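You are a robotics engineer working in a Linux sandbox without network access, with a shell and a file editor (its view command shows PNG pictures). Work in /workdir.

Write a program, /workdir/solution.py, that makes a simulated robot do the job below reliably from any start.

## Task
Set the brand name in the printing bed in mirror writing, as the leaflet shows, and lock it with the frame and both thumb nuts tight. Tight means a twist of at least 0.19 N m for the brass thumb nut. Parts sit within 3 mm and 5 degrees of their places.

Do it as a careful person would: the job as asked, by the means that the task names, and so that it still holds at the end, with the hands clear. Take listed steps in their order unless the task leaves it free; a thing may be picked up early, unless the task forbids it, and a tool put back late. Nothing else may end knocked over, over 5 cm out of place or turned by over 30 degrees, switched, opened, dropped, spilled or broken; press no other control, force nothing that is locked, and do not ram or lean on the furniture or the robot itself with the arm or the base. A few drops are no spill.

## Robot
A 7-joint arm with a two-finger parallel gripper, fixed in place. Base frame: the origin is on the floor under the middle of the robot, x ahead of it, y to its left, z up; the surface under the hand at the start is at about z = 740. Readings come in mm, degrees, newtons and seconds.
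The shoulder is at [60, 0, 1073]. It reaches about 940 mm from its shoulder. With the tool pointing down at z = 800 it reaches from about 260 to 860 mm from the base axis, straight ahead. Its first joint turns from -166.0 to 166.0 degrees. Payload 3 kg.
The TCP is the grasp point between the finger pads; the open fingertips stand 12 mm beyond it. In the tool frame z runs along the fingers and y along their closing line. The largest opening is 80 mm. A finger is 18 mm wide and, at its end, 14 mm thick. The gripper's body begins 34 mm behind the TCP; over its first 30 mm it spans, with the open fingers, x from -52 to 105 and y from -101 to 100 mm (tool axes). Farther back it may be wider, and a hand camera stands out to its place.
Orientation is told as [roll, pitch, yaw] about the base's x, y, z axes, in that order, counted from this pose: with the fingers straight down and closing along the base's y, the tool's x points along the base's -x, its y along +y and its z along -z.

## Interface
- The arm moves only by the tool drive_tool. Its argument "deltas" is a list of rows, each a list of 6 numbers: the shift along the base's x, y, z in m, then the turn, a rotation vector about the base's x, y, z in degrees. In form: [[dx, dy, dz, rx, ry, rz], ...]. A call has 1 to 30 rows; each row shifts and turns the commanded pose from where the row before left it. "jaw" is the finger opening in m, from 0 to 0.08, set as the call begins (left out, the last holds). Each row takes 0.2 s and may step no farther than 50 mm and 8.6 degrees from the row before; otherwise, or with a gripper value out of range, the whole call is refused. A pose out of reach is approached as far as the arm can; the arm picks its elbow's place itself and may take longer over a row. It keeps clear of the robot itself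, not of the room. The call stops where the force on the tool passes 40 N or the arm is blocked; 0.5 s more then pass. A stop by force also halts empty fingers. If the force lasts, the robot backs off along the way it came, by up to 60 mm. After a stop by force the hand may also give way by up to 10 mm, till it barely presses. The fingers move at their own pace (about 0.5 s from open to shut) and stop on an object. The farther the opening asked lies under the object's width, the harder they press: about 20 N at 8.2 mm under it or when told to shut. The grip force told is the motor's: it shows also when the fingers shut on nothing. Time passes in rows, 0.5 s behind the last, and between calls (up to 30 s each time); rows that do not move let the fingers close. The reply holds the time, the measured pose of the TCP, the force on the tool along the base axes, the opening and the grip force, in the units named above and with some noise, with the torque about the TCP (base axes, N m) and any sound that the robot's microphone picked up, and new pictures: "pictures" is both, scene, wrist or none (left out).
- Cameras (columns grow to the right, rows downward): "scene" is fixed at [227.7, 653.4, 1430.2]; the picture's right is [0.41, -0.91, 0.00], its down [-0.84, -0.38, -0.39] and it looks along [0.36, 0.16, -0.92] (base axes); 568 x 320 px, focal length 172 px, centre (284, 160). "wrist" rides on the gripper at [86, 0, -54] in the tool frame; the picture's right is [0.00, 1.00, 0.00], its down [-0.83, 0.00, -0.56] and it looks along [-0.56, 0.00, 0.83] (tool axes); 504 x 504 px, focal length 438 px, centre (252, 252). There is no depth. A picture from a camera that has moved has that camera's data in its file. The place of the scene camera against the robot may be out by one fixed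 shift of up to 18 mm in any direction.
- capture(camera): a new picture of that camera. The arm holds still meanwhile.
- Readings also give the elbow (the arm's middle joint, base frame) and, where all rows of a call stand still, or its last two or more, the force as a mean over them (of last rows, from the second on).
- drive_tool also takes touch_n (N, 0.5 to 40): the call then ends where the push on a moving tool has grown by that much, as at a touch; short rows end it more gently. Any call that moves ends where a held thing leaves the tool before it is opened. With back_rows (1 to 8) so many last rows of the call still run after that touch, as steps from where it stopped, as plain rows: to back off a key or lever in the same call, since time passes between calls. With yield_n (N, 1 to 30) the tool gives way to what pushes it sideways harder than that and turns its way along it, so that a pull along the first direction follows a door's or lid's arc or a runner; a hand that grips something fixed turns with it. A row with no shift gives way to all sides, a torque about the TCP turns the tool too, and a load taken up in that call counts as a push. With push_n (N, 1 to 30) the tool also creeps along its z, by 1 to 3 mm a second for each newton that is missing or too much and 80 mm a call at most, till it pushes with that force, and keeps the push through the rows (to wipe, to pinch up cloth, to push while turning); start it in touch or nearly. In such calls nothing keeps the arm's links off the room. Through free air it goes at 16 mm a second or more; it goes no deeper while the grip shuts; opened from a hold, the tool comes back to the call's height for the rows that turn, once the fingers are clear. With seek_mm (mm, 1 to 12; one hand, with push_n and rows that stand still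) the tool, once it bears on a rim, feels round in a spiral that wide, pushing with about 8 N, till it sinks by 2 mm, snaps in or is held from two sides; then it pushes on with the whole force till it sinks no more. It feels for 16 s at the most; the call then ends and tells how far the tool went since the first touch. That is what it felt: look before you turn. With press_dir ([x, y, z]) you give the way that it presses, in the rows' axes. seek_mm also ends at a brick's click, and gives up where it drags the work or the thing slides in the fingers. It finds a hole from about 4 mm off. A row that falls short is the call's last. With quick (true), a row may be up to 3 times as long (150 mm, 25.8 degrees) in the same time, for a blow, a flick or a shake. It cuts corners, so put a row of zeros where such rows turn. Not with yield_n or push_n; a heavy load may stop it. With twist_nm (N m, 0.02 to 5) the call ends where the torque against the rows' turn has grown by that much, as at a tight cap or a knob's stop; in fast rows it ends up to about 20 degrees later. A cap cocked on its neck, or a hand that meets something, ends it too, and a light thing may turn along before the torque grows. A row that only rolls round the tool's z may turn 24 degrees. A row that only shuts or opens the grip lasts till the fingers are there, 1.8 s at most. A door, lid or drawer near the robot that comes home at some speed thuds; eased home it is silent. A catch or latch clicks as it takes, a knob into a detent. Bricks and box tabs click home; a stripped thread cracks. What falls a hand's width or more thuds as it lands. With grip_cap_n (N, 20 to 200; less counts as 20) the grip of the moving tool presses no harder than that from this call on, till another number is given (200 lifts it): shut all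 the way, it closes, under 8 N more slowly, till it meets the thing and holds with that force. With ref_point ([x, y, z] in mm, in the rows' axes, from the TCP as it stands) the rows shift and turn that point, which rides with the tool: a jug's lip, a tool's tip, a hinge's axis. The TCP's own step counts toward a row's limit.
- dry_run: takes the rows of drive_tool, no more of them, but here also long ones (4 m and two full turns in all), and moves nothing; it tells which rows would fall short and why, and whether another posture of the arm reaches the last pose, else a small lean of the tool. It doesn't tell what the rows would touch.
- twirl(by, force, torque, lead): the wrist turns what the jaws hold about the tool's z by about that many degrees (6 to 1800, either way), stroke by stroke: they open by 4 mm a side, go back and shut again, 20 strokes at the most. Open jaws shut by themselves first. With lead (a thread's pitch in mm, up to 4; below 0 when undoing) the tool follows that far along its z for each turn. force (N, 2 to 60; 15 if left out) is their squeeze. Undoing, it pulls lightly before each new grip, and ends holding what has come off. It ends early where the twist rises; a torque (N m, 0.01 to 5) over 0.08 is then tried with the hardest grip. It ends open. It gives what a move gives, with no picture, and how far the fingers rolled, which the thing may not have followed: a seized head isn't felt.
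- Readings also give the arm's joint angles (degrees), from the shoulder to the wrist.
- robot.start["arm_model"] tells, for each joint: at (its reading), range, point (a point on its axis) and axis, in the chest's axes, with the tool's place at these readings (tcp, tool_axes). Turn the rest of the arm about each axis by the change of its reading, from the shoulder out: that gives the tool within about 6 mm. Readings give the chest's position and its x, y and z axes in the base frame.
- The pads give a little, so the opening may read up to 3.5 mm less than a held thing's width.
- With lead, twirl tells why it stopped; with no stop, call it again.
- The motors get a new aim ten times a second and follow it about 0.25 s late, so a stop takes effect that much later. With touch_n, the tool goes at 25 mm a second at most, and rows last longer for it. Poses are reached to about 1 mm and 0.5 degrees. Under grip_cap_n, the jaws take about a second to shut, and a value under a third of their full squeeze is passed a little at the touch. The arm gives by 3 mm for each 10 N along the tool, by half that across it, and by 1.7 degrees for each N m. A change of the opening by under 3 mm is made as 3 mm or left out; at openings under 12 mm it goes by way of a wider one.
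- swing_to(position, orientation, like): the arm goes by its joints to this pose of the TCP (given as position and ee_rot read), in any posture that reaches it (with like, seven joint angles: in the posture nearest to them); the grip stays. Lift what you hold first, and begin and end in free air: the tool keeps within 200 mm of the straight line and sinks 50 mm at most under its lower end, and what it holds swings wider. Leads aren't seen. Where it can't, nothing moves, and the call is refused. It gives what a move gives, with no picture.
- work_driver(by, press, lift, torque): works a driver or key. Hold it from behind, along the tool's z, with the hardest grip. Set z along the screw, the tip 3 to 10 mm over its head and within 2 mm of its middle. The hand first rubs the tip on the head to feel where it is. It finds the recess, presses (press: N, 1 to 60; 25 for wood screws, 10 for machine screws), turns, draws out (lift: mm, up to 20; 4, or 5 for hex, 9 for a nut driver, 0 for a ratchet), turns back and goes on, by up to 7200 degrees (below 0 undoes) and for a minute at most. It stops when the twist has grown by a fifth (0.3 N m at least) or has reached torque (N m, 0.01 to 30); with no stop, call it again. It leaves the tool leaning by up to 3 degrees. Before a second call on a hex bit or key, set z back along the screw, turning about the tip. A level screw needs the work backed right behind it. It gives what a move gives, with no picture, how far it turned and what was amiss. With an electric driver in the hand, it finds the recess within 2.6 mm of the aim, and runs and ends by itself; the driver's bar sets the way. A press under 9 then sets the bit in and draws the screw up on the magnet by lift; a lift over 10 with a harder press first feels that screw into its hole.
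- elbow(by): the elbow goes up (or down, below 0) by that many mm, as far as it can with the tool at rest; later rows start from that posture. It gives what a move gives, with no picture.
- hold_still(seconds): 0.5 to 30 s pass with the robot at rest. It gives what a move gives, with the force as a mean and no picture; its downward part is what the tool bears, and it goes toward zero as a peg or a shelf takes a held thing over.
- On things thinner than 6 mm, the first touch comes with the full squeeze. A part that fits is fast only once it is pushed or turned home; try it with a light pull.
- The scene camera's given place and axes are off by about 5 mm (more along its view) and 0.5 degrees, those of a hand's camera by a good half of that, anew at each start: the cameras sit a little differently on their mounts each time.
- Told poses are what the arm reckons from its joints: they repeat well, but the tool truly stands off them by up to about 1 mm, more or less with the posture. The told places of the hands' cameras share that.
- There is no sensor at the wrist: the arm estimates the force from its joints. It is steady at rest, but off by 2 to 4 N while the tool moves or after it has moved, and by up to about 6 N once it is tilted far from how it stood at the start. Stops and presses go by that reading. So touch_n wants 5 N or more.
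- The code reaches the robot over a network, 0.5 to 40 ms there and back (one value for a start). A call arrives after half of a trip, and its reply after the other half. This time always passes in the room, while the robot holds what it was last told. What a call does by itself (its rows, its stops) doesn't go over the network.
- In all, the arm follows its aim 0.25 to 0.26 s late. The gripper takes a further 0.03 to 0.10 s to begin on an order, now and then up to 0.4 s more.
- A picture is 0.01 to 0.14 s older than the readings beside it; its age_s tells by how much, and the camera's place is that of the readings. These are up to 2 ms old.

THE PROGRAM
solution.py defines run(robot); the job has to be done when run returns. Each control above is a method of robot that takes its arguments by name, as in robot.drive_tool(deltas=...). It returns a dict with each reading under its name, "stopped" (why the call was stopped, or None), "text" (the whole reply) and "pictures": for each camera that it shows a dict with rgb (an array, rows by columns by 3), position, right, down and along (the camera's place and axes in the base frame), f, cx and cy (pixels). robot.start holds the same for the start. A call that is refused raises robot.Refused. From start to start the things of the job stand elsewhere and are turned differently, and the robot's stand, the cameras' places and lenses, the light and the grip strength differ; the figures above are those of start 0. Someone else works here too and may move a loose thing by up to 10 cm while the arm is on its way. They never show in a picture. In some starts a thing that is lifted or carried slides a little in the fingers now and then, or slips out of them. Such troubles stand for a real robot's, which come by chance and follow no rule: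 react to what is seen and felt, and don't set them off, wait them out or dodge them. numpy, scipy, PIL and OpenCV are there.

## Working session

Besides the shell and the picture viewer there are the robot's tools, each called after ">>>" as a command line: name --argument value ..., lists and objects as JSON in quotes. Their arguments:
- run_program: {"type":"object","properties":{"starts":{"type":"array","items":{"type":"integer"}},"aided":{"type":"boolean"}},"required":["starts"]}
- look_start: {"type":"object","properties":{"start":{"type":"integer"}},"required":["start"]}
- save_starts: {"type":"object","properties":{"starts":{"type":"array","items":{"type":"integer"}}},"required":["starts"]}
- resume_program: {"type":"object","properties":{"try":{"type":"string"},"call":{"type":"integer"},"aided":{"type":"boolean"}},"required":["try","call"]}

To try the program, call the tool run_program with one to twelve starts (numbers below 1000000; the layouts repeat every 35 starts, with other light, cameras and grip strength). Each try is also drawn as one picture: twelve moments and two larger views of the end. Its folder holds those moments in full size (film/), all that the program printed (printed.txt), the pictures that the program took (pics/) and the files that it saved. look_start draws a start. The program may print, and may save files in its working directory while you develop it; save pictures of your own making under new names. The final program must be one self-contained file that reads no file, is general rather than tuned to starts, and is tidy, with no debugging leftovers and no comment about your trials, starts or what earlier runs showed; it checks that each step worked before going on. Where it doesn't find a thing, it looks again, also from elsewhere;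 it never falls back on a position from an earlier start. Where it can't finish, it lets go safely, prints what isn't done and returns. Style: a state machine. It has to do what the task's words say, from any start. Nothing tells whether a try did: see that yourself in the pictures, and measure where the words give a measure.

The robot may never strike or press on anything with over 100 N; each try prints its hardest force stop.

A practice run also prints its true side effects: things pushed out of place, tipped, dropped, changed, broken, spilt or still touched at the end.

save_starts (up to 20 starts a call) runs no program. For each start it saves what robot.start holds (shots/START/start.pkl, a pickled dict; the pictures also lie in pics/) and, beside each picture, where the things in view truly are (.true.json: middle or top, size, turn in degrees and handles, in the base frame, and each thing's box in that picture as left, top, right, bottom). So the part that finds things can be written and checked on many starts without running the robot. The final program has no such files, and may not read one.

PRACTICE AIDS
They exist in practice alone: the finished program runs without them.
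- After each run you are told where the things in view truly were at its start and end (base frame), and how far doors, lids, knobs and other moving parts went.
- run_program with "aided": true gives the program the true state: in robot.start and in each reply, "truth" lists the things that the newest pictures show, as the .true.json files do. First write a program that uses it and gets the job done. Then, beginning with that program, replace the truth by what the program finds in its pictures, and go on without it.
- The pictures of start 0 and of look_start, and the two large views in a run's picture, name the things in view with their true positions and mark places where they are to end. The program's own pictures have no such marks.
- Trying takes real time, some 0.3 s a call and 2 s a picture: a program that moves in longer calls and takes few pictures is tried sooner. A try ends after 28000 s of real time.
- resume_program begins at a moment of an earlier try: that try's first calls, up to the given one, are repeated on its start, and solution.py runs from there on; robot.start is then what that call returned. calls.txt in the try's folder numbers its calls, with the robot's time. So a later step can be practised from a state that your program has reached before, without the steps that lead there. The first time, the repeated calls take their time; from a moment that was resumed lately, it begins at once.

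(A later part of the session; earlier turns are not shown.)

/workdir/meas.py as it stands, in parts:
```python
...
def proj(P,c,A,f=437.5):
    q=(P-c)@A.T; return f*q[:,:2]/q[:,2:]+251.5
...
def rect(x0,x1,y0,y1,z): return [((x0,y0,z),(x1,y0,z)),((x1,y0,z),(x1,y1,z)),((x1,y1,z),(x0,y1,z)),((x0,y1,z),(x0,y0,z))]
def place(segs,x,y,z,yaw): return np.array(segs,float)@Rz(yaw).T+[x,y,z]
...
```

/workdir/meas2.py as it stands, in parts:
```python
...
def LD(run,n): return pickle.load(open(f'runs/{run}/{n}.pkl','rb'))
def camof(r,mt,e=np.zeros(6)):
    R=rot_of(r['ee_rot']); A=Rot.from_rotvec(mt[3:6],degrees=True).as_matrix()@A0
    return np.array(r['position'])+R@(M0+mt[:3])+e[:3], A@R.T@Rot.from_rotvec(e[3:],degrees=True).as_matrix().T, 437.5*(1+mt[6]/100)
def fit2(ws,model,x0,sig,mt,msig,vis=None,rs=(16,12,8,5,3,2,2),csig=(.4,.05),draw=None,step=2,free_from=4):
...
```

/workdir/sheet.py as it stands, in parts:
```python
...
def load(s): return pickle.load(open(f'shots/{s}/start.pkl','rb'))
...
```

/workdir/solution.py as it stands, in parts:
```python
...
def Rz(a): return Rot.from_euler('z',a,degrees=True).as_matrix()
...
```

>>> run_program --starts '[8]' --aided true

```text
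start 8: the program ran to its end; ended at 65 s after 33 calls; force stops 0; side effects: none; picture: runs/009_start8/film.png
truly, at the start (base frame, mm): letter m block middle [297.0, 488.0, 756.0], turned -151.0 degrees; letter a block middle [210.0, 502.0, 756.0], turned 138.0 degrees; letter r block middle [366.0, 430.0, 756.0], turned 67.0 degrees; letter l block middle [595.0, 411.0, 756.0], turned -108.0 degrees; letter i block middle [353.0, 350.0, 756.0], turned -140.0 degrees; letter c block middle [348.0, 829.0, 756.0], turned 21.0 degrees; letter o block middle [509.0, 340.0, 756.0], turned -38.0 degrees; letter t block middle [217.0, 730.0, 756.0], turned 119.0 degrees; locking frame middle [485.0, 583.0, 756.0], turned -42.0 degrees; brass thumb nut middle [147.0, 667.0, 747.0], turned -168.0 degrees; brass thumb nut middle [648.0, 450.0, 747.0], turned -47.0 degrees; printing bed middle [394.0, 536.0, 759.0], turned -45.0 degrees
truly, at the end (base frame, mm): letter m block middle [297.0, 488.0, 756.0], turned -151.0 degrees; letter a block middle [210.0, 502.0, 756.0], turned 138.0 degrees; letter r block middle [366.0, 430.0, 756.0], turned 67.0 degrees; letter l block middle [595.0, 411.0, 756.0], turned -108.0 degrees; letter i block middle [353.0, 350.0, 756.0], turned -140.0 degrees; letter c block middle [348.0, 829.0, 756.0], turned 21.0 degrees; letter o block middle [509.0, 340.0, 756.0], turned -38.0 degrees; letter t block middle [217.0, 730.0, 756.0], turned 119.0 degrees; locking frame middle [485.0, 583.0, 756.0], turned -42.0 degrees; brass thumb nut middle [147.0, 667.0, 747.0], turned -168.0 degrees; printing bed middle [394.0, 536.0, 759.0], turned -45.0 degrees; frame rest middle [485.0, 583.0, 747.0], turned -42.0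 degrees; leaflet middle [641.0, 734.0, 873.0], turned -45.0 degrees
bed0 [-0.  -0.2 -0.4] [56.8, 19.1, -1.8, 105.3, 24.2, 58.1, 76.5]
bed1 [-0.4 -0.  -0.1] [54.0, 27.3, 3.9, 89.2, 2.5, 83.1, 12.1]
bed2 [ 0.7  0.3 -0.8] [50.1, 21.6, 12.8, 100.9, -26.1, 66.4, -60.6]
bed3 [-0.2 -0.4 -0.2] [34.5, 30.9, 12.9, 112.7, -10.8, 37.5, -80.7]
bed4 [ 0.8  0.5 -0.3] [68.9, 35.8, -1.4, 102.7, 1.3, 41.3, 21.7]
m0 [ 0.4  0.4 -0.3] [56.2, 40.1, 0.9, 93.7, 14.7, 77.2, 20.6]
m1 [ 0.3 -0.  -0.1] [68.2, 21.9, -4.0, 128.5, 2.8, 29.6, 32.8]
m2 [ 0.3 -0.3 -0.1] [61.1, 21.9, 2.8, 128.5, -2.4, 29.7, -8.1]
m3 [0.8 0.  0.3] [51.7, 22.2, 11.8, 128.5, -8.8, 29.9, -48.8]
[167.0, 162.9, 1334.9]
t: 23.4
position: [297.1, 489.4, 836.3]
ee_rot: [0.0, -0.1, 119.1]
force: [0.1, -0.5, -1.3]
moment: [0.01, -0.02, 0.02]
grip_width: 80.0
grip_force: 0.1
joint angles: [51.7, 22.2, 11.8, 128.5, -8.8, 29.9, -48.8]
elbow: [167.0, 162.9, 1334.9]
out of reach, approached as far as the arm can: row 1
chest position: [-0.2, -0.0, 1073.0]
chest axes: [[1.0, 0.0, 0.0], [0.0, 1.0, 0.0], [0.0, 0.0, 1.0]]
i0 [0.5 0.7 0.1] [50.0, 30.5, -2.5, 110.3, 5.6, 73.2, 4.2]
i1 [ 0.8 -0.   0.4] [53.6, 11.9, -3.3, 145.3, 1.3, 23.0, 9.2]
i2 [0.9 0.4 0.2] [45.7, 11.9, 4.0, 145.3, -2.9, 22.9, -32.9]
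i3 [ 0.7 -0.3  0.1] [41.2, 11.9, 8.3, 145.6, -4.1, 22.7, -77.2]
[161.0, 104.0, 1364.9]
t: 34.2
position: [352.8, 350.8, 836.0]
ee_rot: [0.0, -0.1, 130.2]
force: [0.2, -0.2, -0.6]
moment: [0.02, 0.05, 0.02]
grip_width: 80.0
grip_force: 0.1
joint angles: [41.2, 11.8, 8.3, 145.6, -4.1, 22.7, -77.1]
elbow: [161.0, 103.9, 1366.0]
out of reach, approached as far as the arm can: row 1
chest position: [-0.2, -0.0, 1073.0]
chest axes: [[1.0, 0.0, 0.0], [0.0, 1.0, 0.0], [0.0, 0.0, 1.0]]
t: 65.2
position: [395.2, 535.8, 900.7]
ee_rot: [-0.1, 0.0, 44.8]
force: [-0.6, 0.1, -1.2]
moment: [-0.15, -0.04, -0.06]
grip_width: 80.0
grip_force: 0.1
joint angles: [47.7, 26.7, 11.1, 108.6, -7.1, 45.4, 17.8]
elbow: [193.0, 169.0, 1319.0]
out of reach, approached as far as the arm can: row 1
chest position: [-0.2, -0.0, 1073.0]
chest axes: [[1.0, 0.0, 0.0], [0.0, 1.0, 0.0], [0.0, 0.0, 1.0]]
would fall short: row 1 (row 1: the arm is stretched; short by 529.0 mm and 0.0 degrees; no clear posture reaches the last pose from here)
```

```bash
cd /workdir; python3 - <<'E'
import pickle,cv2,numpy as np
def L(n,c='wrist'): return pickle.load(open(f'runs/009_start8/{n}.pkl','rb'))['pictures'][c]['rgb']
top=np.hstack([L(n)[::-1,::-1] for n in ('leaf0','leafb1','leaf2')])
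bot=np.hstack([cv2.resize(L(f'hand{k}','scene')[20:272,100:352],None,fx=2,fy=2) for k in (0,2,4)])
cv2.imwrite('v/a.png',np.vstack([top,bot])[:,:,::-1])
E
```

```text
(no output)
```

View /workdir/v/a.png

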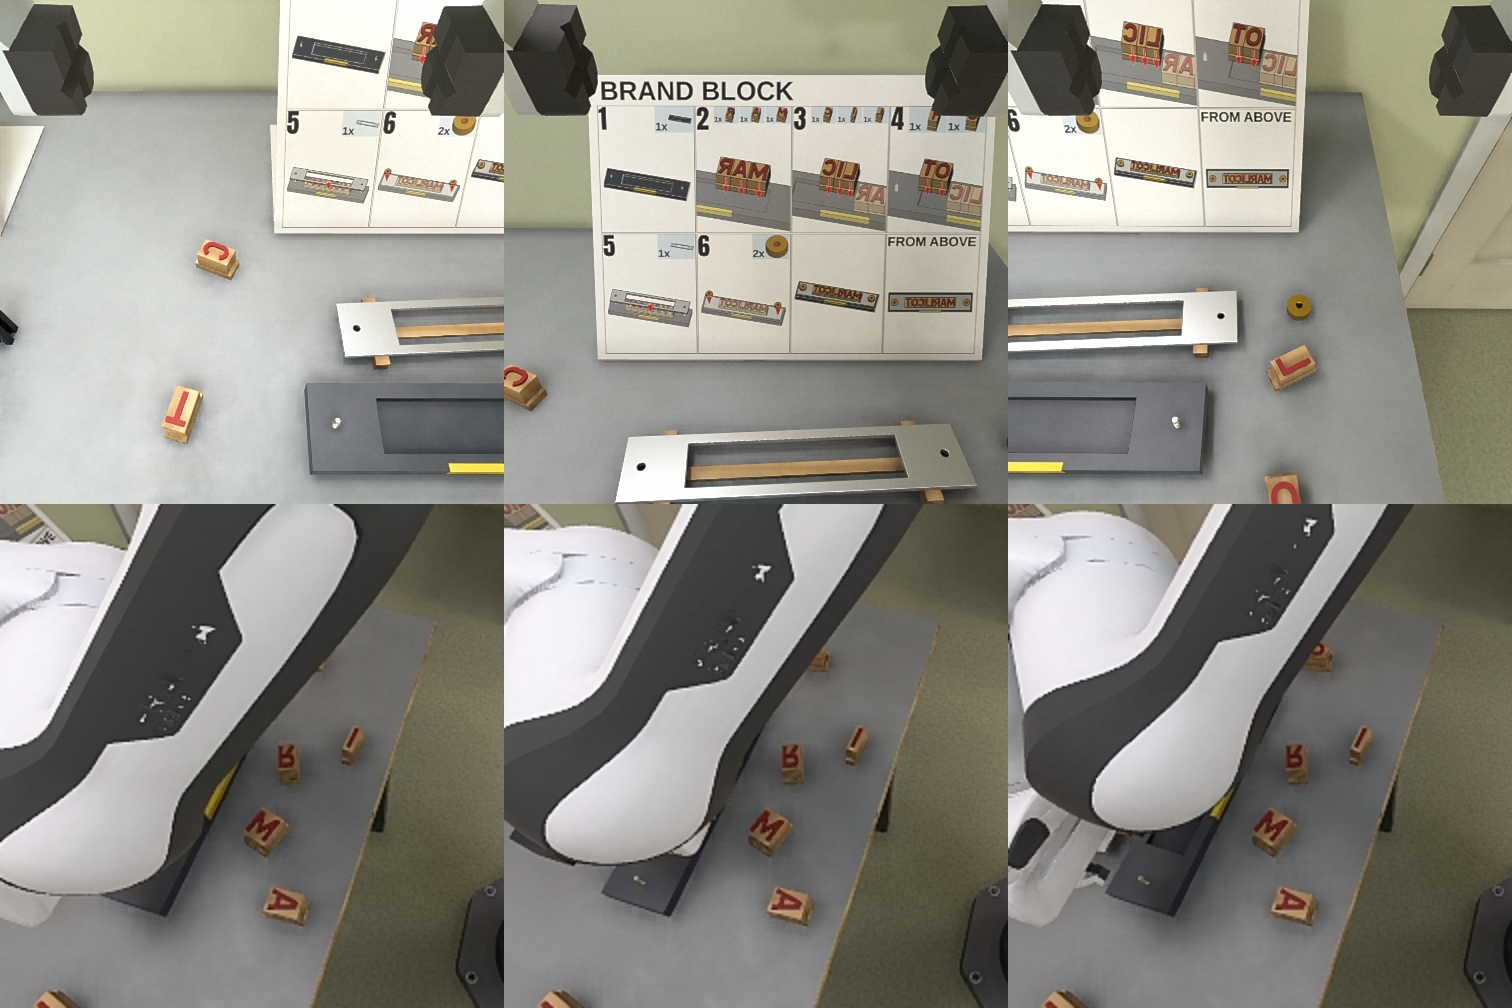

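View /workdir/runs/009_start8/film.png

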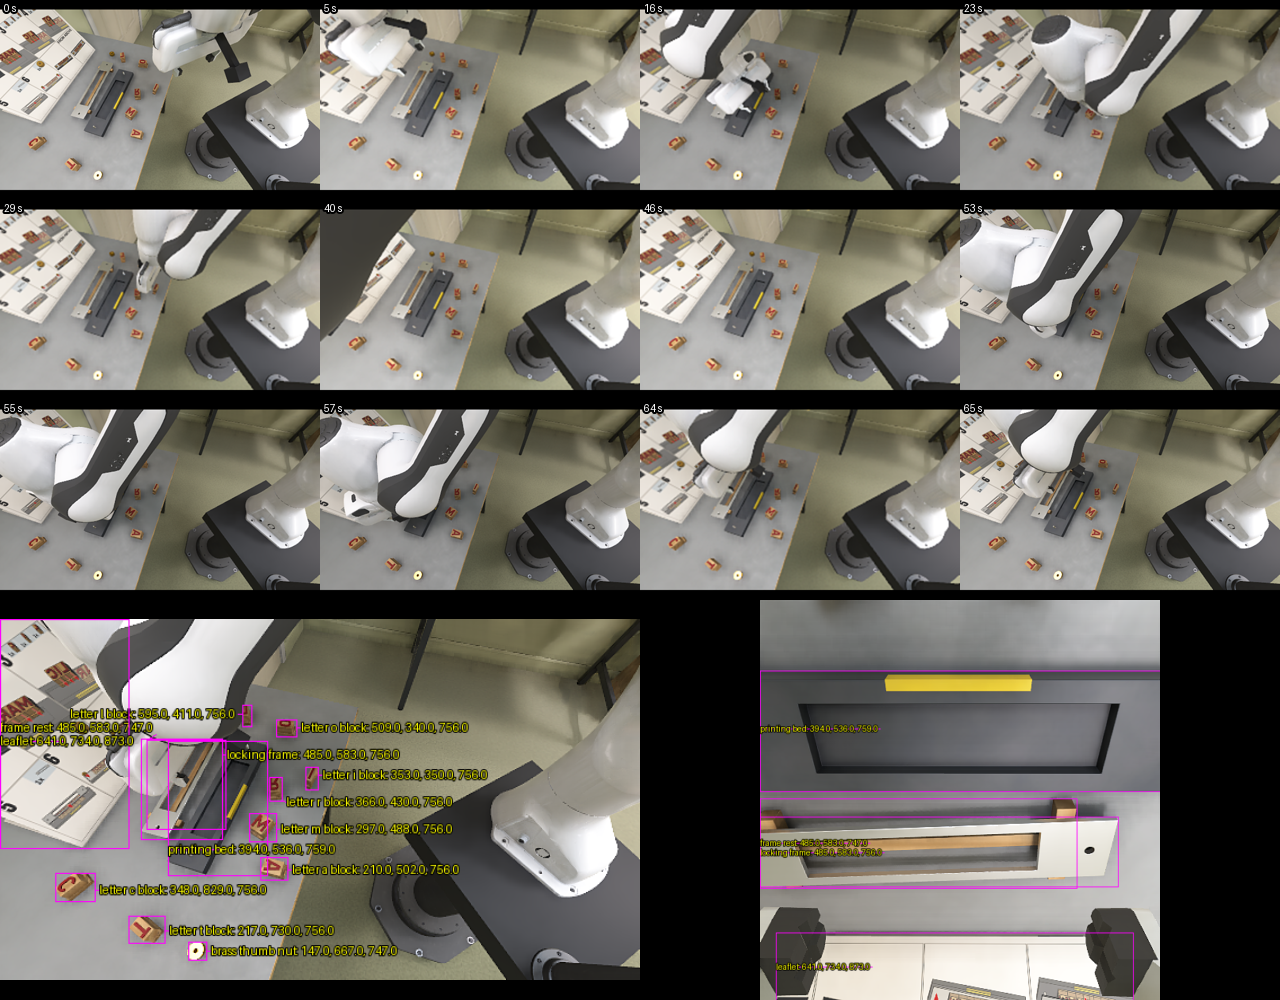

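```bash
cd /workdir
cat > meas5.py <<'E'
from meas2 import *
def bedmodel(p):
    x,y,z,yaw=p; hl,hw,h,pl,pw,d=152,36,22,91.2,22.8,10
    s=rect(-hl,hl,-hw,hw,h)+rect(-hl,hl,-hw,hw,2.5)+rect(-pl,pl,-pw,pw,h)+rect(-pl,pl,-pw,pw,h-d)+rect(-40,40,-hw,-30,h)[1:]
    return place(s,x,y,z,yaw)
def bvis(p,k,P,c):
    cl=(c-[p[0],p[1],p[2]])@Rz(p[3]); out=np.array([cl[1]<-36-30,cl[0]>152+30,cl[1]>36+30,cl[0]<-152-30])
    inn=np.array([cl[1]>-22+40,cl[0]<91-40,cl[1]<22-40,cl[0]>-91+40])
    return np.r_[np.ones(4,bool),out,inn|~np.array([cl[1]>-22,cl[0]<91,cl[1]<22,cl[0]>-91]),inn,True,True,True][k]
cal={}
for run,n,x0 in(('009_start8',5,[394,536,739.9,-45]),('007_start11',12,[394,465,739.9,-45])):
    ws=[LD(run,f'bed{k}') for k in range(n)]
    x,mt,e=fit2(ws,bedmodel,x0,[3,3,.001,1],np.zeros(7),[5,5,5,1,1,1,.001],bvis,rs=(20,16,12,8,5,3,2),free_from=6); print(x.round(2),mt.round(2)); cal[run]=mt
# glyphs
def arc(cx,cy,r,a0,a1,n): a=np.radians(np.linspace(a0,a1,n)); return list(zip(cx+r*np.cos(a),cy+r*np.sin(a)))
def mirror(h): return h+[(-x,y) for x,y in h[::-1]]
G=dict(
 i=([2.3,14],lambda p:[mirror([(p[0],-p[1]),(p[0],p[1])])]),
 t=([2.3,9.4,9,14],lambda p:[mirror([(p[0],-p[3]),(p[0],p[1]),(p[2],p[1]),(p[2],p[3])])]),
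 l=([8,3.4,-9.4,14,-8],lambda p:[[(p[4],-p[3]),(p[0],-p[3]),(p[0],p[3]),(p[1],p[3]),(p[1],p[2]),(p[4],p[2])]]),
 o=([10,5.4,4],lambda p:[arc(0,p[2],p[0],0,180,11)+arc(0,-p[2],p[0],180,360,11),(arc(0,p[2],p[1],0,180,9)+arc(0,-p[2],p[1],180,360,9))[::-1]]),
 c=([10,5.4,4,-.5,153],lambda p:[arc(p[3],-p[2],p[0],-p[4],0,10)+arc(p[3],p[2],p[0],0,p[4],10)+arc(p[3],p[2],p[1],p[4],0,8)+arc(p[3],-p[2],p[1],0,-p[4],8)]),
 a=([4.4,-8,6.3,11,3.8,14,3.3,-3.4,10],lambda p:[mirror([(p[0],p[1]),(p[2],-p[5]),(p[3],-p[5]),(p[4],p[5])]),[(0,p[8]),(p[6],p[7]),(-p[6],p[7])]]),
 r=([9.3,4.7,-2.8,1.4,-3.9,-9.3,-3.7,-1,5.6,8.4,3.8],lambda p:[[(p[1],-14),(p[0],-14),(p[0],14)]+arc(p[7],p[8],p[9],90,250,9)+[(p[5],-14),(p[4],-14),(p[3],p[2]),(p[1],p[2])],[(p[1],p[8]+p[10]),(p[1],p[8]-p[10])]+arc(p[7],p[8],p[10],270,90,7)]),
 m=([2,-8,8.4,5,13,7,0],lambda p:[[(0,p[6])]+mirror([(p[0],p[1]),(p[2],p[3]),(p[2],-14),(p[4],-14),(p[4],14),(p[5],14)])[6:]+mirror([(p[0],p[1]),(p[2],p[3]),(p[2],-14),(p[4],-14),(p[4],14),(p[5],14)])[:6]]))
TR=dict(a=(184.7,544.8,-120),r=(377.6,276.6,-115.6),l=(604.2,373.5,142.3),c=(168.1,477.8,68.5),o=(494.4,192.9,143.7),t=(97.6,565,85.3),m=(297,488,-151),i=(353,350,-140))
if __name__=='__main__':
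  import meas
  tiles=[]
  for ch,(x,y,yaw) in TR.items():
    run='009_start8' if ch in 'mi' else '007_start11'; mt=cal[run]
    ws=[LD(run,f'{ch}{k}') for k in range(4)]
    for w in ws:
        w['orig']=w['pictures']['wrist']['rgb']; f=w['orig'].astype(float); red=np.clip((f[...,0]-2*f[...,1]+f[...,2])/(f.sum(-1)+10),0,.4)*400
        w['pictures']['wrist']['rgb']=np.dstack([red]*3).astype('u1')
    p0,fn=G[ch]
    def model(p):
        s=[]
        for z in(32,p[4]):
            for loop in fn(p[5:]): s+=[((*a,z),(*b,z)) for a,b in zip(loop,loop[1:]+loop[:1])]
        return place(s,*p[:4])
    def vis(p,k,P,c):
        s=model(p); d=s[k,1]-s[k,0]; n=np.c_[d[:,1],-d[:,0]]; facing=((c-P)[:,:2]*n).sum(1)>0
        return facing==(k>=len(s)//2)
    x0=[x,y,740,yaw,30]+p0
    p,_,e=fit2(ws,model,x0,[2,2,1,1]+[.001]*(len(p0)+1),mt,[.001]*7,vis,rs=(8,6,4),step=.5,free_from=9)
    p,_,e=fit2(ws,model,p,[.001 if ch in'lrc' else 2]*0+[2,2,1,1,.5]+[2]*len(p0),mt,[.001]*7,vis,rs=(8,6,4,3,2,2),step=.5,free_from=1)
    print(ch,p[:5].round(2),p[5:].round(2))
    g=np.mgrid[22:-22:-.1,-18:18:.1]; P=np.c_[g[1].ravel(),g[0].ravel(),np.full(g[0].size,32.)]@Rz(p[3]).T+p[:3]
    uv=proj(P,*camof(ws[0],mt,e[0])).reshape(*g[0].shape,2).astype('f4')
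    im=cv2.remap(ws[0]['orig'],uv[...,0],uv[...,1],cv2.INTER_CUBIC)
    for loop in fn(p[5:]): cv2.polylines(im,[np.round(np.array(loop)*[10,-10]+[180,220]).astype('i4')],True,(0,255,255))
    tiles.append(im)
  cv2.imwrite('v/a.png',np.vstack([np.hstack(tiles[:4]),np.hstack(tiles[4:8])])[:,:,::-1])
  ws=[LD('009_start8',n) for n in('leaf0','leafb1','leaf2','leaf1','leafb0','leafb2')]
  def lm(p):
    x,y,yaw,lean,hw,L,z0=p; u=np.array([0,np.sin(np.radians(lean)),np.cos(np.radians(lean))])*L; a=np.array([-hw,0,z0]);b=np.array([hw,0,z0])
    return place([(a,b),(b,b+u),(b+u,a+u),(a+u,a)],x,y,740,yaw)
  c=np.array([641,734,0])+Rz(-45)@[0,-95,0]
  p,_,_=fit2(ws,lm,[c[0],c[1],-45,28,210,297,3],[5,5,1,3,2,3,2],cal['009_start8'],[.001]*7,None,rs=(14,10,6,4,3,2),step=4,draw='v/b.png'); print(p.round(2),(p[:2]-[641,734])@Rz(-45)[:2,:2])
E
python3 meas5.py | grep -v '^n '
```

```text
[394.9  535.19 739.9  -45.04] [ 2.11  1.49 -0.58 -0.22  0.1   0.13  0.  ]
[394.49 465.5  739.9  -44.92] [-2.38  0.09  6.37 -0.16  0.02  0.21  0.  ]
a [ 184.76  544.75  740.06 -119.77   29.11] [ 4.7  -8.28  6.3  10.84  3.66 13.89  3.55 -3.7   9.6 ]
r [ 377.52  276.59  739.52 -115.09   29.16] [ 9.46  4.76 -3.07  1.32 -4.38 -9.38 -3.7  -1.    5.5   8.61  3.92]
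l [604.15 373.42 739.85 142.47  29.17] [ 7.96  3.43 -9.4  14.01 -7.94]
c [168.04 477.62 740.28  68.19  29.29] [  9.03   4.37   4.88  -0.14 163.94]
o [494.27 192.86 740.16 143.93  29.27] [10.21  5.6   3.77]
t [ 97.78 564.6  740.18  85.51  29.31] [ 2.33  9.36  8.45 13.91]
m [ 297.96  487.68  739.08 -151.07   29.49] [  0.85 -10.39   8.5    4.38  13.06   8.25  -1.88]
i [ 353.41  349.13  739.73 -139.79   29.38] [ 2.23 13.92]
[572.74 663.94 -44.91  30.16 210.33 300.85   4.37] [  1.27590975 -97.80504794]
```

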